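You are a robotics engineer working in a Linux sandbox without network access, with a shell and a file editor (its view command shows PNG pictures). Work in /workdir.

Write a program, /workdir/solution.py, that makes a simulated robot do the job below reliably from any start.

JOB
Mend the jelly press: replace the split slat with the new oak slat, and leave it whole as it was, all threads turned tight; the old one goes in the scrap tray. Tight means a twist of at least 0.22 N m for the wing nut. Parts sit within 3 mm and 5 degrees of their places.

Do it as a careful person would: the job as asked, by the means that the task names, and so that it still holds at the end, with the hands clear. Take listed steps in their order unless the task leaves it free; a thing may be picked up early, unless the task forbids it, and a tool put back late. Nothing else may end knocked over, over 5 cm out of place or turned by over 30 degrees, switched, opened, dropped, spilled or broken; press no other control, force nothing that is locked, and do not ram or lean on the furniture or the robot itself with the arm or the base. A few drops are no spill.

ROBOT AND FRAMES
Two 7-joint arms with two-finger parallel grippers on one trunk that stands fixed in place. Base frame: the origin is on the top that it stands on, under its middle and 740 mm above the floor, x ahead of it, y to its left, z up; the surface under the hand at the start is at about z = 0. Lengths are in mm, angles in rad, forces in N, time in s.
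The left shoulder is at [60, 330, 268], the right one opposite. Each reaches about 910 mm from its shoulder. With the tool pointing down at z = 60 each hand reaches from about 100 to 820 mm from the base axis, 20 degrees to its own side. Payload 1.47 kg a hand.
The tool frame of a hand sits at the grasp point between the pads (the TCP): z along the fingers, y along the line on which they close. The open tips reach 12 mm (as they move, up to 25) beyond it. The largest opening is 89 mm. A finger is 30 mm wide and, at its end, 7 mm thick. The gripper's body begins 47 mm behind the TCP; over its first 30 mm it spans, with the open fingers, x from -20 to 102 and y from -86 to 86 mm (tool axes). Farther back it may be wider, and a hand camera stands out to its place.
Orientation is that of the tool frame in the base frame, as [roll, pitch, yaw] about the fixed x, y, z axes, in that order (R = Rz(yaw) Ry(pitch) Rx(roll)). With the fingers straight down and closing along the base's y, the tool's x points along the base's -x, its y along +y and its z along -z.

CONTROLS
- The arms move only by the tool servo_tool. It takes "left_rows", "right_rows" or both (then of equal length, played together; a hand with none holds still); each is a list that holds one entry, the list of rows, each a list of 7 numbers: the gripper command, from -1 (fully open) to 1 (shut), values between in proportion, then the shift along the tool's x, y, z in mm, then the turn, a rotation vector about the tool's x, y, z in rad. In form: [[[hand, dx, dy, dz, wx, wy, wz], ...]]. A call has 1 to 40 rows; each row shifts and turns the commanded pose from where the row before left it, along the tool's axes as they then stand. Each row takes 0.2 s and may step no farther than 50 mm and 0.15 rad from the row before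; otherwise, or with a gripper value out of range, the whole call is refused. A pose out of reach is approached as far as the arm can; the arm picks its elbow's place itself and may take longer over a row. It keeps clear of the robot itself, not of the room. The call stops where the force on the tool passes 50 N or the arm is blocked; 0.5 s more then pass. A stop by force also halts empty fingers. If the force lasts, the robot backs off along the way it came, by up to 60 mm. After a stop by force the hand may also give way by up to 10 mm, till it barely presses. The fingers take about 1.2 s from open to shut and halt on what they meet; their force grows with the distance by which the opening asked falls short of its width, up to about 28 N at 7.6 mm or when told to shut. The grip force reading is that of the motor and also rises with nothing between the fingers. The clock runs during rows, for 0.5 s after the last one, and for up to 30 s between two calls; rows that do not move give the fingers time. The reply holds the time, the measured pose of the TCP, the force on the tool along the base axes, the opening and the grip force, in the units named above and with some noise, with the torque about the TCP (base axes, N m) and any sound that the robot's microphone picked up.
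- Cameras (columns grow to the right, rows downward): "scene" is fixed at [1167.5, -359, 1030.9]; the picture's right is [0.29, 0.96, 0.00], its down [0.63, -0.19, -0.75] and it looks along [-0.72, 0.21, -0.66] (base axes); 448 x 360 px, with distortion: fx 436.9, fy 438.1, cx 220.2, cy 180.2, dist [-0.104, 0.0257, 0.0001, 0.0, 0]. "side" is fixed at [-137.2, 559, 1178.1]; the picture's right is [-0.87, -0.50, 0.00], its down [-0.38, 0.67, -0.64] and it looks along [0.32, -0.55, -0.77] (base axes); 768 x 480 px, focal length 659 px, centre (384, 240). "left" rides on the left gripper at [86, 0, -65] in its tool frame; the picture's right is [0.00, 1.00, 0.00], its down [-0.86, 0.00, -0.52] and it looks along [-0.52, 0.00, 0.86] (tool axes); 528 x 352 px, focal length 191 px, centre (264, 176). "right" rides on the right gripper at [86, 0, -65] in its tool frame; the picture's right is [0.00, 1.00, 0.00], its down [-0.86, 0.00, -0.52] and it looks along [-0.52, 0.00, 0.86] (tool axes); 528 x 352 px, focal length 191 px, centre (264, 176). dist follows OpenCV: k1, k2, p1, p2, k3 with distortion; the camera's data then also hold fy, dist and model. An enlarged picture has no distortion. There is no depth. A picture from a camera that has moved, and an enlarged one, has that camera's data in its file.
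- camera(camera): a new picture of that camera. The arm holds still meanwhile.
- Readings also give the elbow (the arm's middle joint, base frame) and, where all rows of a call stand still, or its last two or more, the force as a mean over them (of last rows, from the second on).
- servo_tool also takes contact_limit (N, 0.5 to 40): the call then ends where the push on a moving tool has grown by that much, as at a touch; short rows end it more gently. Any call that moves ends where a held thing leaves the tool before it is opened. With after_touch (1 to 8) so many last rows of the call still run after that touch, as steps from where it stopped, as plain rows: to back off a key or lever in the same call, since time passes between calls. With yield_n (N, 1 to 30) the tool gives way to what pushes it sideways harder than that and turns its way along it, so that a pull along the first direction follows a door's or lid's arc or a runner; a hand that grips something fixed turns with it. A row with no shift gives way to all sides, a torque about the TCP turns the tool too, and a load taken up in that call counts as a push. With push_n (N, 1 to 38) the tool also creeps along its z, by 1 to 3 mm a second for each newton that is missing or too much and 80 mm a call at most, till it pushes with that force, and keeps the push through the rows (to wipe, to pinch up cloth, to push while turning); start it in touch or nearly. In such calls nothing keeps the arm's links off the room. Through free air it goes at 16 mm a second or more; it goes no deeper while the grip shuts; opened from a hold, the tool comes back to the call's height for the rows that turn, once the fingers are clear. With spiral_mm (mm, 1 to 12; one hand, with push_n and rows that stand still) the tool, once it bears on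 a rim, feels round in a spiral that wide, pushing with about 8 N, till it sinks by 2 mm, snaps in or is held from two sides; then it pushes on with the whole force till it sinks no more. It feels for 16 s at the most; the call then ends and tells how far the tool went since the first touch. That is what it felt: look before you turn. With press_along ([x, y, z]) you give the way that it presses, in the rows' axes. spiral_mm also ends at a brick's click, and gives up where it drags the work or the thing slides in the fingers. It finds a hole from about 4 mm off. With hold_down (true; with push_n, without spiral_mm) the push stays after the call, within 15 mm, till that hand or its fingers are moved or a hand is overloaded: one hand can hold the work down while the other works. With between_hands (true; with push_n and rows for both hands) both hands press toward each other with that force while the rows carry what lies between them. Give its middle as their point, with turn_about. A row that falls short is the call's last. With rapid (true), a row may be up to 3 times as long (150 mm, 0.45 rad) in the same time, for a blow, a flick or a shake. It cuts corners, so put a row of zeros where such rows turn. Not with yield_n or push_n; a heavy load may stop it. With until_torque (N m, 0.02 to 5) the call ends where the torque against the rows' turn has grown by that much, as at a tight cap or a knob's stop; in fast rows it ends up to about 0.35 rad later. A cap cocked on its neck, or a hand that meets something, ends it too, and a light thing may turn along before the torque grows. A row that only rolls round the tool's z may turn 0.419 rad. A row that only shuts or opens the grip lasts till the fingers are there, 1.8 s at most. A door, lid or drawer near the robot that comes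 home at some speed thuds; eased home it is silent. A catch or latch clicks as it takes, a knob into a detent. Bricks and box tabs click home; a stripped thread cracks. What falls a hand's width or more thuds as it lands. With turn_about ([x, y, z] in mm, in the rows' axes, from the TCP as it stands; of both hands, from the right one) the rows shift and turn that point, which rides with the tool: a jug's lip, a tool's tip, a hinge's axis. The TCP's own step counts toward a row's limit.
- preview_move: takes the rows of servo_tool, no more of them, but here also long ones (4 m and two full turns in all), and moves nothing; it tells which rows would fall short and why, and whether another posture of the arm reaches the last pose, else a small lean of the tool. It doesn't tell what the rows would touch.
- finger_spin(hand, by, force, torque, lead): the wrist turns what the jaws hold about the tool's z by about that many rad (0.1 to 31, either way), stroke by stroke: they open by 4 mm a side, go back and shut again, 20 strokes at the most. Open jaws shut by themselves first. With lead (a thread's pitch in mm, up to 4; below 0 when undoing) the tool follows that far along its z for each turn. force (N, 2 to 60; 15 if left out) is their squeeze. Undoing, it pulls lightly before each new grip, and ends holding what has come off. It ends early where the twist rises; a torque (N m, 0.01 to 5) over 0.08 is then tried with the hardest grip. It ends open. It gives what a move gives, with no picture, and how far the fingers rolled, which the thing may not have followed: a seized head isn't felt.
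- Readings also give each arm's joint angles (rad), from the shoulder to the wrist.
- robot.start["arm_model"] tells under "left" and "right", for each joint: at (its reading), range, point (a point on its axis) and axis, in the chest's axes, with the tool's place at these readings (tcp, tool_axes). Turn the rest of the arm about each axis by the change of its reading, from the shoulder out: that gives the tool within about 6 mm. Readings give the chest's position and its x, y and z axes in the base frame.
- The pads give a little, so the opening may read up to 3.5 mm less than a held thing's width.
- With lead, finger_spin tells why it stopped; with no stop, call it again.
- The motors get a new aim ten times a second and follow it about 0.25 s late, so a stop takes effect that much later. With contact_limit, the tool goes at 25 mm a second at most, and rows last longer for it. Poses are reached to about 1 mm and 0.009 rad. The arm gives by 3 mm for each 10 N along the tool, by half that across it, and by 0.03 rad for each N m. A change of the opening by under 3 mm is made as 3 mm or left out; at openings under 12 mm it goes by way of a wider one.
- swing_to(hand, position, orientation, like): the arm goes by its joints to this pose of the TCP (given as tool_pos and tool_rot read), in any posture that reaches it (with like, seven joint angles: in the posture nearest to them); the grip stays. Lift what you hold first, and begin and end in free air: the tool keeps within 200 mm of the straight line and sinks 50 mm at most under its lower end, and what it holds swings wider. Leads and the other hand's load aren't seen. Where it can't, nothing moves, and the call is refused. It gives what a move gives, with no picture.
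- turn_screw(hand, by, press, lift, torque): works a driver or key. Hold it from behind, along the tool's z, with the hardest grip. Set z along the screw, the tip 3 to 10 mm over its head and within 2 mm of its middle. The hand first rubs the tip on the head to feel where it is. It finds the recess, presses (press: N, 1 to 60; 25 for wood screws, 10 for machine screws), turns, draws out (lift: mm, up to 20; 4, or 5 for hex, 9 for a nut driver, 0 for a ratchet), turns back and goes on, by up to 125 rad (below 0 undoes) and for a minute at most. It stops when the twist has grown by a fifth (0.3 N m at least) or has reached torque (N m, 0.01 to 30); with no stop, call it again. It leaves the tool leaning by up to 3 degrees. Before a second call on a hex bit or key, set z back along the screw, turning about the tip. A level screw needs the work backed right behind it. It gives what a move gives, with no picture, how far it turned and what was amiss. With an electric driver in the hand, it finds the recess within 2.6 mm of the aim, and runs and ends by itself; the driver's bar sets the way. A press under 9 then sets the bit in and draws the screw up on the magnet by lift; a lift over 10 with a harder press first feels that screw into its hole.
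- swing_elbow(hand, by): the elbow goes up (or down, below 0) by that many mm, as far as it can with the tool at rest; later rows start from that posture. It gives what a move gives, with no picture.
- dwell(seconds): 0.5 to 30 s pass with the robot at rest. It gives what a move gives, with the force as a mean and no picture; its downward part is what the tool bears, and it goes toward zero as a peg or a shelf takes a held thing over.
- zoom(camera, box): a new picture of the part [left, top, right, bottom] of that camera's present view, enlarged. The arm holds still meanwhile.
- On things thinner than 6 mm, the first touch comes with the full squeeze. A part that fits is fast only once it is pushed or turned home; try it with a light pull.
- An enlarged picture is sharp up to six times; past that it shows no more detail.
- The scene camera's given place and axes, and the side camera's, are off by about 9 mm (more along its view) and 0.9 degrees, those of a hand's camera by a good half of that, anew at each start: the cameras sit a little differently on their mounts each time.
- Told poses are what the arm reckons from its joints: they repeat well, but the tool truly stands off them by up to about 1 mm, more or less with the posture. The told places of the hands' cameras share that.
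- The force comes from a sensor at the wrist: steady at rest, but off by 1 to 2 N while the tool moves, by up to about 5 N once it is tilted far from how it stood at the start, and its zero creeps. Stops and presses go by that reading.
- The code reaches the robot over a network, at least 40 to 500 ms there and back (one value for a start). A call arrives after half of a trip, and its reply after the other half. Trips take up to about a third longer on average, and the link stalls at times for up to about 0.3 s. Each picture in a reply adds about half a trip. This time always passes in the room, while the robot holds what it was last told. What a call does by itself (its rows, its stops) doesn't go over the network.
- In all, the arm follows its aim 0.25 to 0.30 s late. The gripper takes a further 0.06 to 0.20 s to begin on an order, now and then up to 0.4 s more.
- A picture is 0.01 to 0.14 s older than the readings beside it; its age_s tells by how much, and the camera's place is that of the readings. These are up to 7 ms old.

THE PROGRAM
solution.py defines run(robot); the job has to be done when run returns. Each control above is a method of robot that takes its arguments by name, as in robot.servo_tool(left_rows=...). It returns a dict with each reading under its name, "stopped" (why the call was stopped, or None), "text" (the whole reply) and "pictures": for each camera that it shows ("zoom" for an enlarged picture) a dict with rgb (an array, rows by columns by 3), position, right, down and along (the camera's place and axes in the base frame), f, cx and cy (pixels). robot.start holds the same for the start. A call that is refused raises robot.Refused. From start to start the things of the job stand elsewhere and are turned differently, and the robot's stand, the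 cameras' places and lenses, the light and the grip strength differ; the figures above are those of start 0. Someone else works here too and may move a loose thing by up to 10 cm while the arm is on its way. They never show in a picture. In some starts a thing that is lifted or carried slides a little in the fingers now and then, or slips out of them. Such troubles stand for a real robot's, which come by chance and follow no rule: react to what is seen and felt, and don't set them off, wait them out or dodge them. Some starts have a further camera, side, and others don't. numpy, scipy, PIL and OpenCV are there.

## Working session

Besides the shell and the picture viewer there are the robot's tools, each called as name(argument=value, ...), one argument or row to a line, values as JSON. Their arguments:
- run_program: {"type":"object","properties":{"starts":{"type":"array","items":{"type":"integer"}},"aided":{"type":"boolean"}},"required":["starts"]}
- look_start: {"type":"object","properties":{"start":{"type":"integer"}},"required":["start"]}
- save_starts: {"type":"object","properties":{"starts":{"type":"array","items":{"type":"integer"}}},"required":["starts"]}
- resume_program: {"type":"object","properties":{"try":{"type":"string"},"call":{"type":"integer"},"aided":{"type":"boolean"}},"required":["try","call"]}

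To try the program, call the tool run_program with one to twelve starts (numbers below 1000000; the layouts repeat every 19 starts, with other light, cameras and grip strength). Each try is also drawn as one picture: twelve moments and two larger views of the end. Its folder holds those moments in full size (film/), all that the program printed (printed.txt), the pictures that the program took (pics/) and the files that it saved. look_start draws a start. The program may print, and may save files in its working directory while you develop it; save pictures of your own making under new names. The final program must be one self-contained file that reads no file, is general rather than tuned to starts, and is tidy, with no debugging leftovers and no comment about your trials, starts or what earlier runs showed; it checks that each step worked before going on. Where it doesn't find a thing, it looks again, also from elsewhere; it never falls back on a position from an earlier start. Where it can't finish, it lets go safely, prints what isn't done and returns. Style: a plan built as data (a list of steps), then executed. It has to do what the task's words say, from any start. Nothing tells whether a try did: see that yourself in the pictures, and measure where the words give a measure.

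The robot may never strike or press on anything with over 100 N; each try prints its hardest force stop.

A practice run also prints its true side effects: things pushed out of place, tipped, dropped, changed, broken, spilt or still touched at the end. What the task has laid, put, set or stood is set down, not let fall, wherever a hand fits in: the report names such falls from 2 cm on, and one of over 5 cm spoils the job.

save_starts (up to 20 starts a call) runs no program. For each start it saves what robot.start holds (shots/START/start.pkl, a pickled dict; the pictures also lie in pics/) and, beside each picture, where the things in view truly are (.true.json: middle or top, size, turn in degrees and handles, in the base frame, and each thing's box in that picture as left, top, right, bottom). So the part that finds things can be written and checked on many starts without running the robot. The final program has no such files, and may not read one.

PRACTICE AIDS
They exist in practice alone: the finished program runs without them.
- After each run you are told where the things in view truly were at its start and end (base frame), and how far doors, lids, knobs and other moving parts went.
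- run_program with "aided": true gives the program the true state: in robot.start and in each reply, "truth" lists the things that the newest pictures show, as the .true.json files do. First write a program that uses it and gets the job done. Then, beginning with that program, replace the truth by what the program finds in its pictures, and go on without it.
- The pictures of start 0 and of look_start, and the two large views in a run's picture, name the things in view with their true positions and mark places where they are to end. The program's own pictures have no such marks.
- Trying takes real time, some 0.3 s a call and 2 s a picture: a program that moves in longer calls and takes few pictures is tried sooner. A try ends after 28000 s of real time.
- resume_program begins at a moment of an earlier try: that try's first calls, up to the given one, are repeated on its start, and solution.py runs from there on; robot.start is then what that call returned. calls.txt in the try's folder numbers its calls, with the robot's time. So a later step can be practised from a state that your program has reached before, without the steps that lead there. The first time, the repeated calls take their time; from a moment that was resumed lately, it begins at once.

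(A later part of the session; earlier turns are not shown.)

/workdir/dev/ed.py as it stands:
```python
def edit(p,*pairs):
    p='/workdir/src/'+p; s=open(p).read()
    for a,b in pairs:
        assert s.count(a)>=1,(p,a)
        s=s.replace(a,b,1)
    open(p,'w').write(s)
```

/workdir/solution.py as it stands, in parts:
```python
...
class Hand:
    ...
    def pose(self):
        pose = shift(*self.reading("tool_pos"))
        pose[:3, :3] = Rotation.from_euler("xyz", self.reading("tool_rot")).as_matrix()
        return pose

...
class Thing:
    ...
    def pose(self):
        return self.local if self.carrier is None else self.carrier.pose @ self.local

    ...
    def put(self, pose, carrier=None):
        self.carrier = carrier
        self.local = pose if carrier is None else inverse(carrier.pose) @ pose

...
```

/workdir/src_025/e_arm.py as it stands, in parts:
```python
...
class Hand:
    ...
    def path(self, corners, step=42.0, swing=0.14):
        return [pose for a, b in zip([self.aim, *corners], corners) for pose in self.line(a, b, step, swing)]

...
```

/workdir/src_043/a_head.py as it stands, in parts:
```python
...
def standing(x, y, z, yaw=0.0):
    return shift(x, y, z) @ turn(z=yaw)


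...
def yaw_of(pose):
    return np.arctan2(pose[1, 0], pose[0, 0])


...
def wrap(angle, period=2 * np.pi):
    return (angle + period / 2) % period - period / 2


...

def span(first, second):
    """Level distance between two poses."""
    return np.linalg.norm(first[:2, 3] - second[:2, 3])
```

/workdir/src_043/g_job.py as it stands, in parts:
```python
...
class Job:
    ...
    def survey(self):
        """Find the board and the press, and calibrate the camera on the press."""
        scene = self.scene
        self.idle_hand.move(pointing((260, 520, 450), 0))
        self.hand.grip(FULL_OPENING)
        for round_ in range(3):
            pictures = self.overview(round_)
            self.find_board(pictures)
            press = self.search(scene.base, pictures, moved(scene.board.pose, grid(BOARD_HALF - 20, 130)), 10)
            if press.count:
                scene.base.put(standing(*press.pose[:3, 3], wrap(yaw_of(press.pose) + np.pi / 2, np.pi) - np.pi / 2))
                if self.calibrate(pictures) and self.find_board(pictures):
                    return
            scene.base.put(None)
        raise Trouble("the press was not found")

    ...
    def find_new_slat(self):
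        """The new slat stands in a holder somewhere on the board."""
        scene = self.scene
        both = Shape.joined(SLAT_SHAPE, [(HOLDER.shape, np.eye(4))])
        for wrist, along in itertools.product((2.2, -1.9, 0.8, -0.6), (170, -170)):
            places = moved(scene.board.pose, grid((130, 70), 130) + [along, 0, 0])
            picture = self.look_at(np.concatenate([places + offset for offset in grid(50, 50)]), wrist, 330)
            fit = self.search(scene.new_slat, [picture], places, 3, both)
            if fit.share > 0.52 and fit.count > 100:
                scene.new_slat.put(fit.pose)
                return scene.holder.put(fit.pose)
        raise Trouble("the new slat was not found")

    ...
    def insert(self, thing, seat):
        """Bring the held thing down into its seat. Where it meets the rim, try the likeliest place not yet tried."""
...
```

```bash
cd /workdir && python - <<'E'
import sys; sys.path.insert(0,'dev')
from ed import edit
edit('a_head.py',('''def span(first, second):''','''def facing_right(pose):
    """An upright pose, given half a turn where that brings its x nearer to the robot's right."""
    return standing(*pose[:3, 3], wrap(yaw_of(pose) + np.pi / 2, np.pi) - np.pi / 2)


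def span(first, second):'''))
edit('g_job.py',('''scene.base.put(standing(*press.pose[:3, 3], wrap(yaw_of(press.pose) + np.pi / 2, np.pi) - np.pi / 2))''','''scene.base.put(facing_right(press.pose))'''),
 ('''scene.new_slat.put(fit.pose)''','''scene.new_slat.put(facing_right(fit.pose))'''))
E
grep -n "^ON_LEVEL\|^FREE\|^NEARLY_LEVEL\|^LYING\|^IN_SEAT" src/*.py; ./build.sh && python dev/lint.py; diff clean_043.py solution.py; cp solution.py clean_044.py; cat src/b_shape.py src/d_vision.py
```

```text
src/d_vision.py:107:ON_LEVEL = (20, 20, 1e-3, 1e-5, 1e-5, 0.3)
src/d_vision.py:108:NEARLY_LEVEL = (20, 20, 0.7, 0.003, 0.003, 0.3)
src/d_vision.py:109:LYING = (20, 20, 2, 0.05, 0.05, 0.3)
src/d_vision.py:110:IN_SEAT = (1, 1, 1, 0.02, 0.02, 0.3)
src/d_vision.py:111:FREE = (20, 20, 20, 0.3, 0.3, 0.3)
87a88,92
> def facing_right(pose):
>     """An upright pose, given half a turn where that brings its x nearer to the robot's right."""
>     return standing(*pose[:3, 3], wrap(yaw_of(pose) + np.pi / 2, np.pi) - np.pi / 2)
> 
> 
1223c1228
<                 scene.base.put(standing(*press.pose[:3, 3], wrap(yaw_of(press.pose) + np.pi / 2, np.pi) - np.pi / 2))
---
>                 scene.base.put(facing_right(press.pose))
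1277c1282
<                 scene.new_slat.put(fit.pose)
---
>                 scene.new_slat.put(facing_right(fit.pose))
# ---------------------------------------------------------------- shapes
# A solid is a closed stack of rings of points, shaped (rings, points, 3).

def lathe(*profile, sides=36, x=0.0):
    """The solid swept by a closed (radius, height) profile about an upright axis."""
    angle = (np.arange(sides) + 0.5) * 2 * np.pi / sides
    return np.array([np.c_[x + r * np.cos(angle), r * np.sin(angle), np.full(sides, z)]
                     for r, z in profile])


def rod(radius, low, high, sides=24, x=0.0):
    return lathe((0, low), (radius, low), (radius, high), (0, high), sides=sides, x=x)


def loft(*layers):
    """The solid through (outline, height) layers, from the bottom up."""
    rings = [np.c_[outline, np.full(len(outline), z)] for outline, z in layers]
    caps = [np.tile(ring.mean(0), (len(ring), 1)) for ring in (rings[0], rings[-1])]
    return np.array([caps[0], *rings, caps[1]])


def oblong(half_x, half_y, x=0.0, y=0.0):
    return np.array([[1, -1], [1, 1], [-1, 1], [-1, -1]]) * [half_x, half_y] + [x, y]


def block(half_x, half_y, low, high, x=0.0, y=0.0):
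    outline = oblong(half_x, half_y, x, y)
    return loft((outline, low), (outline, high))


def rounded(half_x, half_y, radius, z):
    """One ring: an oblong with round corners."""
    ring = [[cx + radius * np.cos(a), cy + radius * np.sin(a), z]
            for k, (cx, cy) in enumerate(oblong(half_x - radius, half_y - radius))
            for a in (k - 1 + np.linspace(0, 1, 5)) * np.pi / 2]
    return np.array(ring)


class Shape:
    """A thing's triangles, and points along those of its edges that can show in a picture.

    The plain solids hide what lies behind them, but their own edges are not looked for.
    """

    def __init__(self, solids, plain=(), spacing=3.0):
        triangles, edges = [], [np.empty((0, 12))]
        for index, rings in enumerate([*solids, *plain]):
            beside, above = np.roll(rings, -1, 1), np.roll(rings, -1, 0)
            across = np.roll(beside, -1, 0)
            normal = unit(np.cross(across - rings, above - beside))
            triangles += [np.stack(corners, 2).reshape(-1, 3, 3)
                          for corners in ((rings, beside, across), (rings, across, above))]
            if index < len(solids):
                edges += [np.concatenate([rings, end, normal, np.roll(normal, 1, axis)], 2).reshape(-1, 12)
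                          for end, axis in ((beside, 0), (above, 1))]
        triangles = np.concatenate(triangles)
        area = np.cross(triangles[:, 1] - triangles[:, 0], triangles[:, 2] - triangles[:, 0])
        self.triangles = triangles[np.linalg.norm(area, axis=1) > 1e-6]
        start, end, left, right = np.split(np.concatenate(edges), 4, axis=1)
        length = np.linalg.norm(end - start, axis=1)
        bend = np.sum(left * right, 1)
        real = (length > 0.3) & (bend < 0.9995) & (np.linalg.norm(left, axis=1) * np.linalg.norm(right, axis=1) > 0.5)
        count = np.where(real, np.maximum(1, np.round(length / spacing)), 0).astype(int)
        edge = np.repeat(np.arange(len(count)), count)
        share = (np.arange(len(edge)) - (np.cumsum(count) - count)[edge] + 0.5) / count[edge]
        self.points = start[edge] + (end - start)[edge] * share[:, None]
        self.along = unit(end - start)[edge]
        self.left, self.right, self.sharp = left[edge], right[edge], bend[edge] < 0.87

    @classmethod
    def joined(cls, carrier, riders):
        """One rigid shape made of a carrier and its (shape, pose) riders. The skin is that of the carrier alone."""
        whole, members = cls.__new__(cls), [(carrier, np.eye(4)), *riders]
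        whole.skin = carrier.skin
        for name in ("triangles", "points"):
            setattr(whole, name, np.concatenate([moved(pose, getattr(s, name)) for s, pose in members]))
        for name in ("along", "left", "right"):
            setattr(whole, name, np.concatenate([getattr(s, name) @ pose[:3, :3].T for s, pose in members]))
        whole.sharp = np.concatenate([shape.sharp for shape, _ in members])
        return whole

    @property
    def middle(self):
        return (self.points.min(0) + self.points.max(0)) / 2

    def resting(self, attitude):
        """The pose in which it lies on the ground over the origin, turned like attitude."""
        pose = turn(*rotvec(attitude)) @ shift(*-self.middle)
        return raised(pose, -moved(pose, self.triangles)[..., 2].min())

    def around(self, point, radius):
        """The same shape, with only those edge points that lie near the point."""
        part, near = copy.copy(self), np.linalg.norm(self.points - point, axis=1) < radius
        for name in ("points", "along", "left", "right", "sharp"):
            setattr(part, name, getattr(self, name)[near])
        return part

    def facing(self, eye):
        """Which edge points lie on an outline or a crease, seen from eye (in the shape's frame)."""
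        sight = unit(eye - self.points)
        left, right = np.sum(self.left * sight, 1), np.sum(self.right * sight, 1)
        end_on = np.abs(np.sum(self.along * sight, 1)) > 0.97
        return ((left * right < 0) | (self.sharp & (left > 0) & (right > 0))) & ~end_on

    @functools.lru_cache(64)
    def skin(self, count=300):
        """Points spread evenly over the surface."""
        a, b, c = self.triangles.transpose(1, 0, 2)
        area = np.cumsum(np.linalg.norm(np.cross(b - a, c - a), axis=1))
        pick = np.searchsorted(area, (np.arange(count) + 0.5) * area[-1] / count)
        weights = np.random.default_rng(0).dirichlet(np.ones(3), count)
        return np.einsum("nk,nki->ni", weights, self.triangles[pick])


def in_sight(points, eye, things):
    """Which of the points none of the (shape, pose) things hides from eye."""
    rays = points - eye
    rays = (rays * (1 - 0.8 / np.linalg.norm(rays, axis=1, keepdims=True))).T.astype(np.float32)
    clear = np.ones(len(points), bool)
    for shape, pose in things:
        corners = moved(pose, shape.triangles) - eye
        corners = corners[np.linalg.det(corners) < -1.0]
        for first in range(0, len(corners), 200):
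            weights = np.linalg.inv(corners[first:first + 200]).transpose(2, 0, 1).astype(np.float32) @ rays[:, clear]
            clear[clear] = ~((weights.min(0) > -1e-5) & (weights.sum(0) > 1)).any(0)
    return clear


# ---------------------------------------------------------------- vision

class Picture:
    """A picture, its camera's pose as told, and the things known to stand in its way."""

    def __init__(self, data, mount, blockers=()):
        self.rgb = np.asarray(data["rgb"], np.float32)
        self.told = shift(*data["position"])
        self.told[:3, :3] = Rotation.from_matrix(np.c_[data["right"], data["down"], data["along"]]).as_matrix()
        self.camera = self.told @ mount
        self.focal, self.centre = data["f"], np.array([data["cx"], data["cy"]]) - 0.5
        self.size = np.array(self.rgb.shape[1::-1])
        self.blockers = list(blockers)
        smooth = cv2.GaussianBlur(self.rgb, (0, 0), 0.8)
        self.slopes = [cv2.Sobel(smooth, -1, 1 - axis, axis, scale=1 / 8) for axis in (0, 1)]
        self.faint = max(1.2, 2.0 * float(np.median(np.linalg.norm(self.slopes[0], axis=2))))
        self.edge_map, self.mask = functools.cache(self._edge_map), functools.cache(self._mask)

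    @property
    def eye(self):
        return self.camera[:3, 3]

    def project(self, points):
        local = (points - self.eye) @ self.camera[:3, :3]
        return self.centre + self.focal * local[..., :2] / np.maximum(local[..., 2:], 1.0)

    def shows(self, pixels):
        return ((pixels >= 3) & (pixels <= self.size - 4)).all(-1)

    def scale_at(self, point):
        """Pixels for each mm across the line of sight."""
        return self.focal / max((point - self.eye) @ self.camera[:3, 2], 20.0)

    @staticmethod
    def read(image, pixels):
        return cv2.remap(image, pixels.astype(np.float32), None, cv2.INTER_LINEAR, borderMode=cv2.BORDER_REPLICATE)

    def sample(self, layers, points, offsets, layer=0):
        """What a stack of maps of this picture holds at the points, moved by each offset; 0 outside the picture."""
        if not len(points):
            return np.zeros((len(offsets), 0))
        axes, (width, height) = self.camera[:3, :3], self.size
        x, y, z = np.float32((points - self.eye) @ axes).T[:, None] + np.float32(offsets @ axes).T[..., None]
        scale = np.float32(self.focal) / np.maximum(z, 1)
        columns, rows = x * scale + np.float32(self.centre[0]), y * scale + np.float32(self.centre[1])
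        columns[(rows < 0) | (rows > height - 1)] = -2
        return cv2.remap(layers.reshape(-1, width), columns, rows + np.float32(layer * height), cv2.INTER_NEAREST)

    def outline(self, shape, pose, others=(), most=2000):
        """Indices of the shape's edge points that this picture should show, thinned out to most."""
        points = moved(pose, shape.points)
        index = np.flatnonzero(shape.facing(moved(inverse(pose), self.eye)) & self.shows(self.project(points)))
        index = index[np.linspace(0, len(index) - 1, min(len(index), most)).astype(int)]
        return index[in_sight(points[index], self.eye, [*self.blockers, *others, (shape, pose)])]

    def surface(self, shape, pose, others=(), count=300):
        """Points on the shape's surface that this picture should show."""
        points = moved(pose, shape.skin(count))
        points = points[self.shows(self.project(points))]
        return points[in_sight(points, self.eye, [*self.blockers, *others, (shape, pose)])]

    def colours(self, points):
        columns, rows = np.round(self.project(points)).astype(int).T
        return self.rgb[rows, columns]

    def _mask(self, colour):
        return np.float32(colour(self.rgb))

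    def trace(self, shape, pose, index):
        """Those edge points in space and in the picture, and the edges' normals in the picture."""
        points = moved(pose, shape.points[index])
        pixels = self.project(points)
        along = unit(self.project(moved(pose, shape.points[index] + 0.1 * shape.along[index])) - pixels)
        return points, pixels, along[:, ::-1] * [-1, 1]

    def edges_near(self, pixels, normals, reach):
        """Offset along each normal to the likeliest edge within reach, and its weight (0 for none)."""
        steps = np.arange(-np.ceil(reach) - 1, np.ceil(reach) + 1.1, 0.5)
        places = pixels[:, None] + normals[:, None] * steps[:, None]
        dx, dy = (self.read(slope, places) for slope in self.slopes)
        nx, ny = normals[:, 0, None, None], normals[:, 1, None, None]
        across = np.linalg.norm(dx * nx + dy * ny, axis=2)
        lengthwise = np.linalg.norm(dy * nx - dx * ny, axis=2)
        before, here, after = across[:, :-2], across[:, 1:-1], across[:, 2:]
        peak = (here >= before) & (here > after) & (here > self.faint) & (here > 2 * lengthwise[:, 1:-1])
        offset = steps[1:-1] + 0.25 * (after - before) / np.maximum(2 * here - before - after, 1e-6)
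        weight = np.where(peak & (np.abs(offset) <= reach), here / (here + 3 * self.faint), 0)
        best = np.argmax(weight * np.exp(-2 * (np.clip(offset / reach, -1, 1)) ** 2), 1)
        rows = np.arange(len(pixels))
        return np.where(weight[rows, best] > 0, offset[rows, best], 0), weight[rows, best]

    def _edge_map(self, slack):
        """For eight directions, how much more edge runs that way within slack pixels than other ways."""
        dx, dy = self.slopes
        xx, yy, xy = (np.sum(a * b, 2) for a, b in ((dx, dx), (dy, dy), (dx, dy)))
        power, direction = xx + yy, np.arctan2(2 * xy, xx - yy)
        strength = power / (power + (2.5 * self.faint) ** 2)
        disc = cv2.getStructuringElement(cv2.MORPH_ELLIPSE, (2 * slack + 1,) * 2)
        maps = [cv2.dilate(strength * np.maximum(np.cos(direction - k * np.pi / 4), 0) ** 2, disc) for k in range(8)]
        maps = np.float32([cv2.GaussianBlur(layer, (0, 0), 0.4 + 0.4 * slack) for layer in maps])
        return maps - 0.8 * maps.mean(0)


# Of count edge points that should show, share were seen; of those that run the worst-seen way, weakest were.
Fit = namedtuple("Fit", "pose share weakest count")
# A play tells how far a thing may be off: along x, y, z and about them.
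ON_LEVEL = (20, 20, 1e-3, 1e-5, 1e-5, 0.3)
NEARLY_LEVEL = (20, 20, 0.7, 0.003, 0.003, 0.3)
LYING = (20, 20, 2, 0.05, 0.05, 0.3)
IN_SEAT = (1, 1, 1, 0.02, 0.02, 0.3)
FREE = (20, 20, 20, 0.3, 0.3, 0.3)
MOUNT_PLAY = (5, 5, 5, 0.01, 0.01, 0.01)


def edge_equations(picture, shape, pose, index, reach):
    """Edge offsets in mm, their weights, and their slopes by the thing's pose and by the camera's."""
    points, pixels, normals = picture.trace(shape, pose, index)
    scale = picture.scale_at(points.mean(0))
    reach = max(reach * scale, 1.5)
    offset, weight = picture.edges_near(pixels, normals, reach)
    local = moved(inverse(picture.camera), points)
    slope = np.c_[normals, -np.sum(normals * local[:, :2], 1) / local[:, 2]] * picture.focal / local[:, 2:] / scale
    in_space = slope @ picture.camera[:3, :3].T
    by_pose = np.c_[in_space, np.cross(points - pose[:3, 3], in_space)]
    by_camera = -np.c_[slope, np.cross(local, slope)]
    noise = max(0.2, 0.5 / scale) * np.sqrt(max(1, len(index) / 100))
    return offset / scale, weight / (1 + (3 * offset / reach) ** 2) / noise ** 2, by_pose, by_camera


def adjust(pictures, things, plays, reaches, others=(), calibrate=False):
    """Move the (shape, pose) things, each within its play, till their edges lie on the pictures' edges.

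    With calibrate the camera's mount is adjusted as well. Returns the poses and the mount.
    """
    poses = [pose for _, pose in things]
    mount = inverse(pictures[0].told) @ pictures[0].camera
    stiffness = 1 / np.concatenate([*plays, MOUNT_PLAY if calibrate else [1e-9] * 6]) ** 2
    total = np.zeros(len(stiffness))
    for stage, reach in enumerate(reaches):
        if stage % 2 == 0:
            placed = [(shape, pose) for (shape, _), pose in zip(things, poses)]
            seen = [(picture, k, picture.outline(*placed[k], [*placed[:k], *placed[k + 1:], *others]))
                    for picture in pictures for k in range(len(things))]
        for _ in range(3):
            normal, gradient = np.diag(stiffness), -stiffness * total
            for picture, k, index in seen:
                if len(index):
                    offset, weight, *slopes = edge_equations(picture, things[k][0], poses[k], index, reach)
                    slopes, columns = np.hstack(slopes), np.r_[6 * k:6 * k + 6, -6:0]
                    normal[np.ix_(columns, columns)] += (slopes.T * weight) @ slopes
                    gradient[columns] += slopes.T @ (weight * offset)
            step = np.linalg.solve(normal, gradient)
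            total += step
            for k, change in enumerate(step[:-6].reshape(-1, 6)):
                origin = poses[k][:3, 3]
                poses[k] = shift(*(origin + change[:3])) @ turn(*change[3:]) @ shift(*-origin) @ poses[k]
            if calibrate:
                mount = mount @ shift(*step[-6:-3]) @ turn(*step[-3:])
                for picture in pictures:
                    picture.camera = picture.told @ mount
    return poses, mount


def reconcile(pictures, fits, points, guess):
    """One upright pose near the guess, and the camera's mount, that explain the pose fitted to each picture."""
    def unpack(values):
        return guess @ standing(*values[:2], 0, values[2]), shift(*values[3:6]) @ turn(*values[6:])

    def misses(values):
        pose, mount = unpack(values)
        apart = [moved(inverse(picture.told @ mount) @ pose, points) - moved(inverse(picture.camera) @ fit, points)
                 for picture, fit in zip(pictures, fits)]
        return np.r_[np.ravel(apart), values[3:] / MOUNT_PLAY]

    return unpack(least_squares(misses, np.zeros(9), loss="soft_l1", x_scale="jac").x)


def rarity(normals):
    """A matrix that weighs edges by how few others run their way."""
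    return np.linalg.inv(normals.T @ normals + np.eye(2))


def judge(pictures, shape, pose, others=()):
    """How well the shape's visible edge points lie on edges in the pictures."""
    hits = weakest = count = 0
    for picture in pictures:
        index = picture.outline(shape, pose, others)
        if len(index):
            points, pixels, normals = picture.trace(shape, pose, index)
            reach = max(0.4 * picture.scale_at(points.mean(0)), 1.0)
            seen = normals[picture.edges_near(pixels, normals, reach)[1] > 0]
            hits += len(seen)
            weakest += len(index) * np.linalg.eigvals(rarity(normals) @ seen.T @ seen).real.min()
            count += len(index)
    return Fit(pose, hits / (count + 10), weakest / (count + 10), count)


def refine(pictures, shape, pose, play, others=(), reaches=(2.5, 1.5, 0.8, 0.5)):
    return judge(pictures, shape, adjust(pictures, [(shape, pose)], [play], reaches, others)[0][0], others)


def colour_share(pictures, shape, pose, colour, others=(), offsets=np.zeros((1, 3)), count=300):
    """For each of the offsets, the share of the shape's visible surface that would have that colour."""
    matches = np.hstack([picture.sample(picture.mask(colour), picture.surface(shape, pose, others, count), offsets)
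                         for picture in pictures])
    return matches.sum(1) / max(matches.shape[1], 1)


def scan(pictures, shape, poses, places, step, colour=None):
    """(score, pose) for each of the poses shifted to the best of the places, judged by edges within half a step."""
    found = []
    for pose in poses:
        offsets = places[colour_share(pictures, shape, pose, colour, (), places, 80) > 0.2] if colour else places
        if not len(offsets):
            continue
        score, count = np.zeros(len(offsets)), 0
        for picture in pictures:
            index = picture.outline(shape, pose, most=250)
            if len(index):
                points, _, normals = picture.trace(shape, pose, index)
                way = np.round(np.arctan2(normals[:, 1], normals[:, 0]) * 8 / np.pi).astype(int) % 8
                edges = picture.edge_map(round(0.4 * step * picture.scale_at(pose[:3, 3])))
                weights = np.sum(normals @ rarity(normals) * normals, 1) * len(index) / 2
                score += picture.sample(edges, points, offsets, way) @ weights
                count += len(index)
        found.append((score.max() / (count + 20), shift(*offsets[np.argmax(score)]) @ pose))
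    return found


def distinct(found, shape, step, most):
    """The best of the (score, pose) finds, without those that nearly repeat a better one."""
    kept, edges = [], cKDTree(shape.points)
    for score, pose in sorted(found, key=lambda find: -find[0]):
        if len(kept) < most and all(edges.query(moved(inverse(other) @ pose, shape.points[::5]))[0].mean() > 0.6 * step
                                    for _, other in kept):
            kept.append((score, pose))
    return kept


def best_fit(pictures, shape, found, play, step, others=(), colour=None, tries=6):
    """Refine the likeliest of the (score, pose) finds and return the best fit. A doubtful one needs the colour."""
    fits = [Fit(np.eye(4), 0.0, 0.0, 0)]
    for _, pose in distinct(found, shape, step, tries):
        fit = refine(pictures, shape, pose, play, others, (step, 0.6 * step, 1.5, 1.0, 0.6, 0.5))
        if colour is None or fit.weakest > 0.6 or colour_share(pictures, shape, fit.pose, colour, others)[0] > 0.3:
            fits.append(fit)
    return max(fits, key=lambda fit: fit.share + fit.weakest)


def grid(half, step):
    """Level offsets that cover an oblong with these half sides."""
    lines = [np.arange(-np.ceil(side / step - 0.5), np.ceil(side / step - 0.5) + 1) * step
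             for side in np.broadcast_to(half, 2)]
    return np.array([(x, y, 0.0) for x in lines[0] for y in lines[1]])


def turns(points, step, sweep):
    """Turns about the vertical over the sweep, so close that none of the points moves much over a step."""
    radius = np.linalg.norm(points[:, :2], axis=1).max()
    count = 2 * int(sweep * radius / (2.6 * step)) + 1
    return [turn(z=sweep * (k - count // 2) / count) for k in range(count)]
```

run_program(
  starts=[212,213,214,215,216,217,218,219,220,221,222,223],
  aided=false,
)

```text
start 212: the program ran to its end; ended at 1201 s after 654 calls; force stops 0; side effects: none; picture: runs/044_start212/film.png
truly, at the start (base frame, mm): jelly press base middle [278.0, 91.0, 109.0], turned -72.0 degrees; oak slat middle [207.0, -158.0, 52.0], turned -90.0 degrees; oak slat middle [304.0, 54.0, 68.0], turned 36.0 degrees; oak slat middle [321.0, 77.0, 68.0], turned 72.0 degrees; oak slat middle [322.0, 105.0, 68.0], turned 108.0 degrees; oak slat middle [305.0, 128.0, 68.0], turned 144.0 degrees; oak slat middle [278.0, 137.0, 68.0], turned 180.0 degrees; oak slat middle [251.0, 129.0, 68.0], turned -144.0 degrees; oak slat middle [234.0, 106.0, 68.0], turned -108.0 degrees; cage hoop middle [278.0, 91.0, 104.0], turned -72.0 degrees; filling collar middle [278.0, 91.0, 123.0], turned -72.0 degrees; press yoke middle [278.0, 91.0, 183.0], turned -72.0 degrees; wing nut middle [251.0, 174.0, 202.0], turned -72.0 degrees; wing nut middle [304.0, 8.0, 202.0], turned -72.0 degrees; split slat middle [234.0, 77.0, 68.0], turned -72.0 degrees; scrap tray inside top [320.0, -219.0, 16.0], turned -90.0 degrees
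truly, at the end (base frame, mm): jelly press base middle [277.0, 92.0, 109.0], turned -72.0 degrees; oak slat middle [233.0, 78.0, 68.0], turned -72.0 degrees; oak slat middle [304.0, 54.0, 68.0], turned 36.0 degrees; oak slat middle [321.0, 77.0, 68.0], turned 72.0 degrees; oak slat middle [321.0, 106.0, 68.0], turned 108.0 degrees; oak slat middle [304.0, 129.0, 68.0], turned 144.0 degrees; oak slat middle [277.0, 138.0, 68.0], turned 180.0 degrees; oak slat middle [250.0, 129.0, 68.0], turned -144.0 degrees; oak slat middle [233.0, 106.0, 68.0], turned -109.0 degrees; cage hoop middle [277.0, 92.0, 104.0], turned -72.0 degrees; filling collar middle [277.0, 93.0, 123.0], turned -71.0 degrees; press yoke middle [277.0, 93.0, 183.0], turned -73.0 degrees; wing nut middle [251.0, 175.0, 202.0], turned 128.0 degrees; wing nut middle [303.0, 9.0, 202.0], turned 110.0 degrees; split slat middle [320.0, -217.0, 27.0], turned -162.0 degrees; scrap tray inside top [320.0, -219.0, 16.0], turned -90.0 degrees

start 213: the program ran to its end; ended at 1176 s after 784 calls; force stops 0; side effects: none; picture: runs/044_start213/film.png
truly, at the start (base frame, mm): jelly press base middle [354.0, 58.0, 109.0], turned -129.0 degrees; oak slat middle [268.0, -259.0, 52.0], turned -95.0 degrees; oak slat middle [308.0, 61.0, 68.0], turned -93.0 degrees; oak slat middle [315.0, 33.0, 68.0], turned -57.0 degrees; oak slat middle [337.0, 15.0, 68.0], turned -21.0 degrees; oak slat middle [366.0, 13.0, 68.0], turned 15.0 degrees; oak slat middle [390.0, 29.0, 68.0], turned 51.0 degrees; oak slat middle [400.0, 55.0, 68.0], turned 87.0 degrees; oak slat middle [342.0, 102.0, 68.0], turned -165.0 degrees; cage hoop middle [354.0, 58.0, 104.0], turned -129.0 degrees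; filling collar middle [354.0, 58.0, 123.0], turned -129.0 degrees; press yoke middle [354.0, 58.0, 183.0], turned -129.0 degrees; wing nut middle [409.0, 125.0, 202.0], turned -129.0 degrees; wing nut middle [299.0, -9.0, 202.0], turned -129.0 degrees; split slat middle [318.0, 87.0, 68.0], turned -129.0 degrees; scrap tray inside top [374.0, -330.0, 16.0], turned -95.0 degrees
truly, at the end (base frame, mm): jelly press base middle [352.0, 56.0, 109.0], turned -130.0 degrees; oak slat middle [316.0, 85.0, 68.0], turned -129.0 degrees; oak slat middle [306.0, 59.0, 68.0], turned -93.0 degrees; oak slat middle [314.0, 31.0, 68.0], turned -58.0 degrees; oak slat middle [335.0, 13.0, 68.0], turned -21.0 degrees; oak slat middle [364.0, 12.0, 68.0], turned 15.0 degrees; oak slat middle [388.0, 27.0, 68.0], turned 51.0 degrees; oak slat middle [398.0, 53.0, 68.0], turned 86.0 degrees; oak slat middle [340.0, 101.0, 68.0], turned -165.0 degrees; cage hoop middle [352.0, 56.0, 104.0], turned -130.0 degrees; filling collar middle [353.0, 55.0, 123.0], turned -130.0 degrees; press yoke middle [352.0, 56.0, 183.0], turned -129.0 degrees; wing nut middle [407.0, 123.0, 202.0], turned 110.0 degrees; wing nut middle [297.0, -11.0, 202.0], turned 111.0 degrees; split slat middle [376.0, -330.0, 27.0], turned -83.0 degrees; scrap tray inside top [374.0, -330.0, 16.0], turned -95.0 degrees
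first wing nut: it slipped out of the fingers
first wing nut: there was no good grip on the first wing nut

start 214: the program ran to its end; ended at 967 s after 646 calls; force stops 0; side effects: none; picture: runs/044_start214/film.png
truly, at the start (base frame, mm): jelly press base middle [336.0, 100.0, 109.0], turned -90.0 degrees; oak slat middle [312.0, -170.0, 52.0], turned -86.0 degrees; oak slat middle [299.0, 72.0, 68.0], turned -54.0 degrees; oak slat middle [322.0, 56.0, 68.0], turned -18.0 degrees; oak slat middle [321.0, 143.0, 68.0], turned -162.0 degrees; oak slat middle [298.0, 126.0, 68.0], turned -126.0 degrees; cage hoop middle [336.0, 100.0, 104.0], turned -90.0 degrees; filling collar middle [336.0, 100.0, 123.0], turned -90.0 degrees; press yoke middle [336.0, 100.0, 183.0], turned -90.0 degrees; wing nut middle [335.0, 187.0, 202.0], turned -90.0 degrees; wing nut middle [336.0, 13.0, 202.0], turned -90.0 degrees; split slat middle [290.0, 99.0, 68.0], turned -90.0 degrees; scrap tray inside top [417.0, -150.0, 16.0], turned 133.0 degrees; scrap tray middle [417.0, -150.0, 25.0], turned 133.0 degrees
truly, at the end (base frame, mm): jelly press base middle [337.0, 101.0, 109.0], turned -90.0 degrees; oak slat middle [291.0, 101.0, 68.0], turned -90.0 degrees; oak slat middle [300.0, 74.0, 68.0], turned -54.0 degrees; oak slat middle [323.0, 145.0, 68.0], turned -162.0 degrees; oak slat middle [300.0, 129.0, 68.0], turned -126.0 degrees; cage hoop middle [337.0, 102.0, 104.0], turned -87.0 degrees; filling collar middle [338.0, 101.0, 123.0], turned -90.0 degrees; press yoke middle [337.0, 102.0, 183.0], turned -90.0 degrees; wing nut middle [337.0, 188.0, 202.0], turned 118.0 degrees; wing nut middle [337.0, 14.0, 202.0], turned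 -70.0 degrees; split slat middle [420.0, -148.0, 27.0], turned -22.0 degrees; scrap tray inside top [417.0, -150.0, 16.0], turned 133.0 degrees; press board middle [360.0, 34.0, 14.0], turned -86.0 degrees; scrap tray middle [417.0, -150.0, 25.0], turned 133.0 degrees

start 215: the program ran to its end; ended at 1026 s after 670 calls; force stops 0; side effects: none; picture: runs/044_start215/film.png
truly, at the start (base frame, mm): jelly press base middle [237.0, -73.0, 109.0], turned -87.0 degrees; oak slat middle [205.0, -235.0, 52.0], turned -90.0 degrees; oak slat middle [201.0, -101.0, 68.0], turned -51.0 degrees; oak slat middle [225.0, -117.0, 68.0], turned -15.0 degrees; oak slat middle [253.0, -116.0, 68.0], turned 21.0 degrees; oak slat middle [275.0, -98.0, 68.0], turned 57.0 degrees; oak slat middle [283.0, -70.0, 68.0], turned 93.0 degrees; oak slat middle [273.0, -44.0, 68.0], turned 129.0 degrees; oak slat middle [249.0, -28.0, 68.0], turned 165.0 degrees; oak slat middle [221.0, -30.0, 68.0], turned -159.0 degrees; oak slat middle [198.0, -47.0, 68.0], turned -123.0 degrees; cage hoop middle [237.0, -73.0, 104.0], turned -87.0 degrees; filling collar middle [237.0, -73.0, 123.0], turned -87.0 degrees; press yoke middle [237.0, -73.0, 183.0], turned -87.0 degrees; wing nut middle [233.0, 14.0, 202.0], turned -87.0 degrees; wing nut middle [241.0, -160.0, 202.0], turned -87.0 degrees
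truly, at the end (base frame, mm): jelly press base middle [238.0, -73.0, 109.0], turned -87.0 degrees; oak slat middle [192.0, -75.0, 68.0], turned -87.0 degrees; oak slat middle [226.0, -117.0, 68.0], turned -16.0 degrees; oak slat middle [254.0, -115.0, 68.0], turned 21.0 degrees; oak slat middle [276.0, -98.0, 68.0], turned 57.0 degrees; oak slat middle [284.0, -70.0, 68.0], turned 93.0 degrees; oak slat middle [273.0, -44.0, 68.0], turned 129.0 degrees; oak slat middle [250.0, -28.0, 68.0], turned 165.0 degrees; oak slat middle [222.0, -29.0, 68.0], turned -159.0 degrees; oak slat middle [199.0, -47.0, 68.0], turned -124.0 degrees; cage hoop middle [238.0, -72.0, 104.0], turned -87.0 degrees; filling collar middle [238.0, -72.0, 123.0], turned -87.0 degrees; press yoke middle [238.0, -73.0, 183.0], turned -87.0 degrees; wing nut middle [234.0, 14.0, 202.0], turned 123.0 degrees; wing nut middle [242.0, -159.0, 202.0], turned 100.0 degrees; split slat middle [319.0, -297.0, 27.0], turned 29.0 degrees

start 216: the program ran to its end; ended at 1266 s after 659 calls; force stops 0; side effects: none; picture: runs/044_start216/film.png
truly, at the start (base frame, mm): jelly press base middle [371.0, 91.0, 109.0], turned -77.0 degrees; oak slat middle [275.0, -224.0, 52.0], turned -96.0 degrees; oak slat middle [341.0, 56.0, 68.0], turned -41.0 degrees; oak slat middle [395.0, 51.0, 68.0], turned 31.0 degrees; oak slat middle [414.0, 73.0, 68.0], turned 67.0 degrees; oak slat middle [416.0, 101.0, 68.0], turned 103.0 degrees; oak slat middle [401.0, 125.0, 68.0], turned 139.0 degrees; oak slat middle [375.0, 136.0, 68.0], turned 175.0 degrees; oak slat middle [348.0, 130.0, 68.0], turned -149.0 degrees; oak slat middle [329.0, 109.0, 68.0], turned -113.0 degrees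; cage hoop middle [371.0, 91.0, 104.0], turned -77.0 degrees; filling collar middle [371.0, 91.0, 123.0], turned -77.0 degrees; press yoke middle [371.0, 91.0, 183.0], turned -77.0 degrees; wing nut middle [352.0, 175.0, 202.0], turned -77.0 degrees; wing nut middle [391.0, 6.0, 202.0], turned -77.0 degrees; split slat middle [326.0, 80.0, 68.0], turned -77.0 degrees
truly, at the end (base frame, mm): jelly press base middle [370.0, 89.0, 109.0], turned -77.0 degrees; oak slat middle [325.0, 79.0, 68.0], turned -77.0 degrees; oak slat middle [340.0, 54.0, 68.0], turned -41.0 degrees; oak slat middle [394.0, 49.0, 68.0], turned 31.0 degrees; oak slat middle [412.0, 71.0, 68.0], turned 67.0 degrees; oak slat middle [415.0, 99.0, 68.0], turned 103.0 degrees; oak slat middle [401.0, 124.0, 68.0], turned 139.0 degrees; oak slat middle [375.0, 135.0, 68.0], turned 175.0 degrees; oak slat middle [346.0, 128.0, 68.0], turned -149.0 degrees; oak slat middle [328.0, 107.0, 68.0], turned -113.0 degrees; cage hoop middle [370.0, 89.0, 104.0], turned -77.0 degrees; filling collar middle [370.0, 88.0, 123.0], turned -78.0 degrees; press yoke middle [370.0, 88.0, 183.0], turned -77.0 degrees; wing nut middle [351.0, 174.0, 202.0], turned -61.0 degrees; wing nut middle [389.0, 4.0, 202.0], turned -82.0 degrees; split slat middle [377.0, -301.0, 27.0], turned -95.0 degrees

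start 217: the program ran to its end; ended at 1069 s after 633 calls; force stops 0; side effects: none; picture: runs/044_start217/film.png
truly, at the start (base frame, mm): jelly press base middle [289.0, 125.0, 109.0], turned -119.0 degrees; oak slat middle [202.0, -123.0, 52.0], turned -99.0 degrees; oak slat middle [243.0, 119.0, 68.0], turned -83.0 degrees; oak slat middle [256.0, 94.0, 68.0], turned -47.0 degrees; oak slat middle [281.0, 80.0, 68.0], turned -11.0 degrees; oak slat middle [309.0, 84.0, 68.0], turned 25.0 degrees; oak slat middle [329.0, 103.0, 68.0], turned 61.0 degrees; oak slat middle [335.0, 131.0, 68.0], turned 97.0 degrees; oak slat middle [297.0, 171.0, 68.0], turned 169.0 degrees; oak slat middle [269.0, 167.0, 68.0], turned -155.0 degrees; cage hoop middle [289.0, 125.0, 104.0], turned -119.0 degrees; filling collar middle [289.0, 125.0, 123.0], turned -119.0 degrees; press yoke middle [289.0, 125.0, 183.0], turned -119.0 degrees; wing nut middle [331.0, 202.0, 202.0], turned -119.0 degrees; wing nut middle [247.0, 49.0, 202.0], turned -119.0 degrees; split slat middle [249.0, 147.0, 68.0], turned -119.0 degrees
truly, at the end (base frame, mm): jelly press base middle [287.0, 124.0, 109.0], turned -119.0 degrees; oak slat middle [246.0, 145.0, 68.0], turned -119.0 degrees; oak slat middle [242.0, 118.0, 68.0], turned -83.0 degrees; oak slat middle [254.0, 92.0, 68.0], turned -47.0 degrees; oak slat middle [279.0, 78.0, 68.0], turned -11.0 degrees; oak slat middle [307.0, 82.0, 68.0], turned 25.0 degrees; oak slat middle [328.0, 101.0, 68.0], turned 61.0 degrees; oak slat middle [333.0, 129.0, 68.0], turned 97.0 degrees; oak slat middle [296.0, 169.0, 68.0], turned 169.0 degrees; oak slat middle [268.0, 165.0, 68.0], turned -155.0 degrees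; cage hoop middle [287.0, 124.0, 104.0], turned -119.0 degrees; filling collar middle [287.0, 123.0, 123.0], turned -120.0 degrees; press yoke middle [287.0, 123.0, 183.0], turned -118.0 degrees; wing nut middle [329.0, 200.0, 202.0], turned 124.0 degrees; wing nut middle [245.0, 47.0, 202.0], turned -58.0 degrees; split slat middle [309.0, -110.0, 27.0], turned -34.0 degrees

start 218: the program ran to its end; ended at 1018 s after 646 calls; force stops 0; side effects: none; picture: runs/044_start218/film.png
truly, at the start (base frame, mm): jelly press base middle [294.0, 107.0, 109.0], turned -113.0 degrees; oak slat middle [251.0, -208.0, 52.0], turned -85.0 degrees; oak slat middle [250.0, 97.0, 68.0], turned -77.0 degrees; oak slat middle [264.0, 72.0, 68.0], turned -41.0 degrees; oak slat middle [291.0, 61.0, 68.0], turned -5.0 degrees; oak slat middle [318.0, 68.0, 68.0], turned 31.0 degrees; oak slat middle [337.0, 89.0, 68.0], turned 67.0 degrees; oak slat middle [339.0, 118.0, 68.0], turned 103.0 degrees; oak slat middle [298.0, 153.0, 68.0], turned 175.0 degrees; oak slat middle [271.0, 146.0, 68.0], turned -149.0 degrees; cage hoop middle [294.0, 107.0, 104.0], turned -113.0 degrees; filling collar middle [294.0, 107.0, 123.0], turned -113.0 degrees; press yoke middle [294.0, 107.0, 183.0], turned -113.0 degrees; wing nut middle [328.0, 187.0, 202.0], turned -113.0 degrees; wing nut middle [261.0, 27.0, 202.0], turned -113.0 degrees; split slat middle [252.0, 125.0, 68.0], turned -113.0 degrees
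truly, at the end (base frame, mm): jelly press base middle [294.0, 106.0, 109.0], turned -113.0 degrees; oak slat middle [252.0, 125.0, 68.0], turned -112.0 degrees; oak slat middle [249.0, 96.0, 68.0], turned -77.0 degrees; oak slat middle [264.0, 72.0, 68.0], turned -41.0 degrees; oak slat middle [290.0, 61.0, 68.0], turned -5.0 degrees; oak slat middle [318.0, 67.0, 68.0], turned 31.0 degrees; oak slat middle [337.0, 89.0, 68.0], turned 67.0 degrees; oak slat middle [339.0, 117.0, 68.0], turned 103.0 degrees; oak slat middle [298.0, 152.0, 68.0], turned 175.0 degrees; oak slat middle [270.0, 146.0, 68.0], turned -150.0 degrees; cage hoop middle [295.0, 106.0, 104.0], turned -113.0 degrees; filling collar middle [296.0, 106.0, 123.0], turned -114.0 degrees; press yoke middle [294.0, 107.0, 183.0], turned -113.0 degrees; wing nut middle [328.0, 187.0, 202.0], turned 122.0 degrees; wing nut middle [260.0, 26.0, 202.0], turned 119.0 degrees; split slat middle [385.0, -144.0, 27.0], turned -144.0 degrees

start 219: the program ran to its end; ended at 1095 s after 661 calls; force stops 0; side effects: none; picture: runs/044_start219/film.png
truly, at the start (base frame, mm): jelly press base middle [228.0, -81.0, 109.0], turned -65.0 degrees; oak slat middle [222.0, -375.0, 52.0], turned -87.0 degrees; oak slat middle [205.0, -121.0, 68.0], turned -29.0 degrees; oak slat middle [233.0, -126.0, 68.0], turned 7.0 degrees; oak slat middle [259.0, -115.0, 68.0], turned 43.0 degrees; oak slat middle [273.0, -90.0, 68.0], turned 79.0 degrees; oak slat middle [270.0, -62.0, 68.0], turned 115.0 degrees; oak slat middle [251.0, -41.0, 68.0], turned 151.0 degrees; oak slat middle [223.0, -35.0, 68.0], turned -173.0 degrees; oak slat middle [197.0, -47.0, 68.0], turned -137.0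 degrees; oak slat middle [183.0, -72.0, 68.0], turned -101.0 degrees; cage hoop middle [228.0, -81.0, 104.0], turned -65.0 degrees; filling collar middle [228.0, -81.0, 123.0], turned -65.0 degrees; press yoke middle [228.0, -81.0, 183.0], turned -65.0 degrees; wing nut middle [192.0, -2.0, 202.0], turned -65.0 degrees; wing nut middle [264.0, -160.0, 202.0], turned -65.0 degrees
truly, at the end (base frame, mm): jelly press base middle [227.0, -83.0, 109.0], turned -65.0 degrees; oak slat middle [185.0, -102.0, 68.0], turned -66.0 degrees; oak slat middle [258.0, -117.0, 68.0], turned 43.0 degrees; oak slat middle [272.0, -92.0, 68.0], turned 79.0 degrees; oak slat middle [269.0, -64.0, 68.0], turned 115.0 degrees; oak slat middle [250.0, -43.0, 68.0], turned 151.0 degrees; oak slat middle [222.0, -37.0, 68.0], turned -173.0 degrees; oak slat middle [196.0, -49.0, 68.0], turned -137.0 degrees; oak slat middle [182.0, -74.0, 68.0], turned -101.0 degrees; cage hoop middle [227.0, -82.0, 104.0], turned -66.0 degrees; filling collar middle [228.0, -83.0, 123.0], turned -66.0 degrees; press yoke middle [228.0, -83.0, 183.0], turned -65.0 degrees; wing nut middle [191.0, -4.0, 202.0], turned -107.0 degrees; wing nut middle [263.0, -162.0, 202.0], turned 104.0 degrees; split slat middle [332.0, -354.0, 27.0], turned 55.0 degrees; scrap tray inside top [332.0, -352.0, 16.0], turned 126.0 degrees

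start 220: the program ran to its end; ended at 1152 s after 713 calls; force stops 0; side effects: none; picture: runs/044_start220/film.png
truly, at the start (base frame, mm): jelly press base middle [349.0, -18.0, 109.0], turned -72.0 degrees; oak slat middle [310.0, -172.0, 52.0], turned -90.0 degrees; oak slat middle [321.0, -55.0, 68.0], turned -36.0 degrees; oak slat middle [375.0, -56.0, 68.0], turned 36.0 degrees; oak slat middle [392.0, -33.0, 68.0], turned 72.0 degrees; oak slat middle [392.0, -4.0, 68.0], turned 108.0 degrees; oak slat middle [376.0, 19.0, 68.0], turned 144.0 degrees; oak slat middle [349.0, 28.0, 68.0], turned 180.0 degrees; oak slat middle [322.0, 19.0, 68.0], turned -144.0 degrees; oak slat middle [305.0, -4.0, 68.0], turned -108.0 degrees; cage hoop middle [349.0, -18.0, 104.0], turned -72.0 degrees; filling collar middle [349.0, -18.0, 123.0], turned -72.0 degrees; press yoke middle [349.0, -18.0, 183.0], turned -72.0 degrees; wing nut middle [322.0, 65.0, 202.0], turned -72.0 degrees; wing nut middle [375.0, -101.0, 202.0], turned -72.0 degrees; split slat middle [305.0, -32.0, 68.0], turned -72.0 degrees
truly, at the end (base frame, mm): jelly press base middle [347.0, -19.0, 109.0], turned -73.0 degrees; oak slat middle [304.0, -33.0, 68.0], turned -73.0 degrees; oak slat middle [320.0, -56.0, 68.0], turned -37.0 degrees; oak slat middle [374.0, -56.0, 68.0], turned 35.0 degrees; oak slat middle [391.0, -34.0, 68.0], turned 71.0 degrees; oak slat middle [391.0, -5.0, 68.0], turned 107.0 degrees; oak slat middle [375.0, 18.0, 68.0], turned 143.0 degrees; oak slat middle [348.0, 27.0, 68.0], turned 179.0 degrees; oak slat middle [321.0, 18.0, 68.0], turned -145.0 degrees; oak slat middle [304.0, -5.0, 68.0], turned -109.0 degrees;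 cage hoop middle [347.0, -19.0, 104.0], turned -73.0 degrees; filling collar middle [347.0, -20.0, 123.0], turned -72.0 degrees; press yoke middle [347.0, -20.0, 183.0], turned -73.0 degrees; wing nut middle [321.0, 64.0, 202.0], turned 114.0 degrees; wing nut middle [373.0, -102.0, 202.0], turned -88.0 degrees; split slat middle [424.0, -231.0, 27.0], turned 35.0 degrees
yoke: it slipped out of the fingers
first wing nut: the first wing nut was not where it had been

start 221: the program ran to its end; ended at 1257 s after 656 calls; force stops 0; side effects: none; picture: runs/044_start221/film.png
truly, at the start (base frame, mm): jelly press base middle [275.0, 24.0, 109.0], turned -76.0 degrees; oak slat middle [271.0, -263.0, 52.0], turned -85.0 degrees; oak slat middle [300.0, -15.0, 68.0], turned 32.0 degrees; oak slat middle [318.0, 7.0, 68.0], turned 68.0 degrees; oak slat middle [320.0, 35.0, 68.0], turned 104.0 degrees; oak slat middle [305.0, 59.0, 68.0], turned 140.0 degrees; oak slat middle [278.0, 70.0, 68.0], turned 176.0 degrees; oak slat middle [251.0, 63.0, 68.0], turned -148.0 degrees; oak slat middle [232.0, 41.0, 68.0], turned -112.0 degrees; cage hoop middle [275.0, 24.0, 104.0], turned -76.0 degrees; filling collar middle [275.0, 24.0, 123.0], turned -76.0 degrees; press yoke middle [275.0, 24.0, 183.0], turned -76.0 degrees; wing nut middle [254.0, 108.0, 202.0], turned -76.0 degrees; wing nut middle [296.0, -60.0, 202.0], turned -76.0 degrees; split slat middle [230.0, 13.0, 68.0], turned -76.0 degrees; scrap tray inside top [372.0, -231.0, 16.0], turned 154.0 degrees
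truly, at the end (base frame, mm): jelly press base middle [274.0, 23.0, 109.0], turned -76.0 degrees; oak slat middle [229.0, 12.0, 68.0], turned -76.0 degrees; oak slat middle [298.0, -16.0, 68.0], turned 32.0 degrees; oak slat middle [317.0, 6.0, 68.0], turned 68.0 degrees; oak slat middle [319.0, 34.0, 68.0], turned 104.0 degrees; oak slat middle [304.0, 59.0, 68.0], turned 140.0 degrees; oak slat middle [278.0, 69.0, 68.0], turned 176.0 degrees; oak slat middle [250.0, 62.0, 68.0], turned -148.0 degrees; oak slat middle [232.0, 41.0, 68.0], turned -112.0 degrees; cage hoop middle [275.0, 24.0, 104.0], turned -77.0 degrees; filling collar middle [275.0, 24.0, 123.0], turned -75.0 degrees; press yoke middle [274.0, 23.0, 183.0], turned -76.0 degrees; wing nut middle [253.0, 108.0, 202.0], turned 123.0 degrees; wing nut middle [295.0, -61.0, 202.0], turned -113.0 degrees; split slat middle [373.0, -230.0, 27.0], turned -15.0 degrees; scrap tray inside top [372.0, -231.0, 16.0], turned 154.0 degrees

start 222: the program ran to its end; ended at 1226 s after 628 calls; force stops 0; side effects: none; picture: runs/044_start222/film.png
truly, at the start (base frame, mm): jelly press base middle [316.0, 100.0, 109.0], turned -94.0 degrees; oak slat middle [274.0, -272.0, 52.0], turned -93.0 degrees; oak slat middle [277.0, 75.0, 68.0], turned -58.0 degrees; oak slat middle [327.0, 55.0, 68.0], turned 14.0 degrees; oak slat middle [351.0, 70.0, 68.0], turned 50.0 degrees; oak slat middle [362.0, 97.0, 68.0], turned 86.0 degrees; oak slat middle [355.0, 124.0, 68.0], turned 122.0 degrees; oak slat middle [333.0, 143.0, 68.0], turned 158.0 degrees; oak slat middle [305.0, 145.0, 68.0], turned -166.0 degrees; oak slat middle [281.0, 129.0, 68.0], turned -130.0 degrees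; cage hoop middle [316.0, 100.0, 104.0], turned -94.0 degrees; filling collar middle [316.0, 100.0, 123.0], turned -94.0 degrees; press yoke middle [316.0, 100.0, 183.0], turned -94.0 degrees; wing nut middle [322.0, 187.0, 202.0], turned -94.0 degrees; wing nut middle [310.0, 13.0, 202.0], turned -94.0 degrees; split slat middle [270.0, 103.0, 68.0], turned -94.0 degrees
truly, at the end (base frame, mm): jelly press base middle [316.0, 101.0, 109.0], turned -94.0 degrees; oak slat middle [270.0, 105.0, 68.0], turned -94.0 degrees; oak slat middle [277.0, 77.0, 68.0], turned -58.0 degrees; oak slat middle [327.0, 57.0, 68.0], turned 14.0 degrees; oak slat middle [351.0, 72.0, 68.0], turned 50.0 degrees; oak slat middle [362.0, 98.0, 68.0], turned 86.0 degrees; oak slat middle [355.0, 126.0, 68.0], turned 122.0 degrees; oak slat middle [333.0, 144.0, 68.0], turned 158.0 degrees; oak slat middle [305.0, 146.0, 68.0], turned -166.0 degrees; oak slat middle [281.0, 131.0, 68.0], turned -130.0 degrees; cage hoop middle [316.0, 102.0, 104.0], turned -93.0 degrees; filling collar middle [316.0, 102.0, 123.0], turned -92.0 degrees; press yoke middle [317.0, 102.0, 183.0], turned -94.0 degrees; wing nut middle [322.0, 188.0, 202.0], turned -56.0 degrees; wing nut middle [310.0, 15.0, 202.0], turned 117.0 degrees; split slat middle [368.0, -229.0, 27.0], turned -46.0 degrees

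start 223: the program ran to its end; ended at 984 s after 642 calls; force stops 0; side effects: none; picture: runs/044_start223/film.png
truly, at the start (base frame, mm): jelly press base middle [306.0, 51.0, 109.0], turned -81.0 degrees; oak slat middle [273.0, -217.0, 52.0], turned -88.0 degrees; oak slat middle [298.0, 5.0, 68.0], turned -9.0 degrees; oak slat middle [326.0, 9.0, 68.0], turned 27.0 degrees; oak slat middle [347.0, 29.0, 68.0], turned 63.0 degrees; oak slat middle [351.0, 57.0, 68.0], turned 99.0 degrees; oak slat middle [339.0, 83.0, 68.0], turned 135.0 degrees; oak slat middle [313.0, 96.0, 68.0], turned 171.0 degrees; oak slat middle [285.0, 92.0, 68.0], turned -153.0 degrees; oak slat middle [265.0, 72.0, 68.0], turned -117.0 degrees; cage hoop middle [306.0, 51.0, 104.0], turned -81.0 degrees; filling collar middle [306.0, 51.0, 123.0], turned -81.0 degrees; press yoke middle [306.0, 51.0, 183.0], turned -81.0 degrees; wing nut middle [293.0, 137.0, 202.0], turned -81.0 degrees; wing nut middle [319.0, -35.0, 202.0], turned -81.0 degrees; split slat middle [260.0, 44.0, 68.0], turned -81.0 degrees
truly, at the end (base frame, mm): jelly press base middle [306.0, 50.0, 109.0], turned -82.0 degrees; oak slat middle [260.0, 43.0, 68.0], turned -82.0 degrees; oak slat middle [273.0, 18.0, 68.0], turned -46.0 degrees; oak slat middle [298.0, 5.0, 68.0], turned -10.0 degrees; oak slat middle [326.0, 9.0, 68.0], turned 26.0 degrees; oak slat middle [347.0, 29.0, 68.0], turned 62.0 degrees; oak slat middle [351.0, 56.0, 68.0], turned 98.0 degrees; oak slat middle [339.0, 82.0, 68.0], turned 134.0 degrees; oak slat middle [313.0, 95.0, 68.0], turned 170.0 degrees; oak slat middle [285.0, 91.0, 68.0], turned -154.0 degrees; oak slat middle [265.0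, 71.0, 68.0], turned -118.0 degrees; cage hoop middle [306.0, 50.0, 104.0], turned -83.0 degrees; filling collar middle [306.0, 50.0, 123.0], turned -83.0 degrees; press yoke middle [307.0, 50.0, 183.0], turned -82.0 degrees; wing nut middle [293.0, 136.0, 202.0], turned 121.0 degrees; wing nut middle [318.0, -36.0, 202.0], turned -75.0 degrees
```

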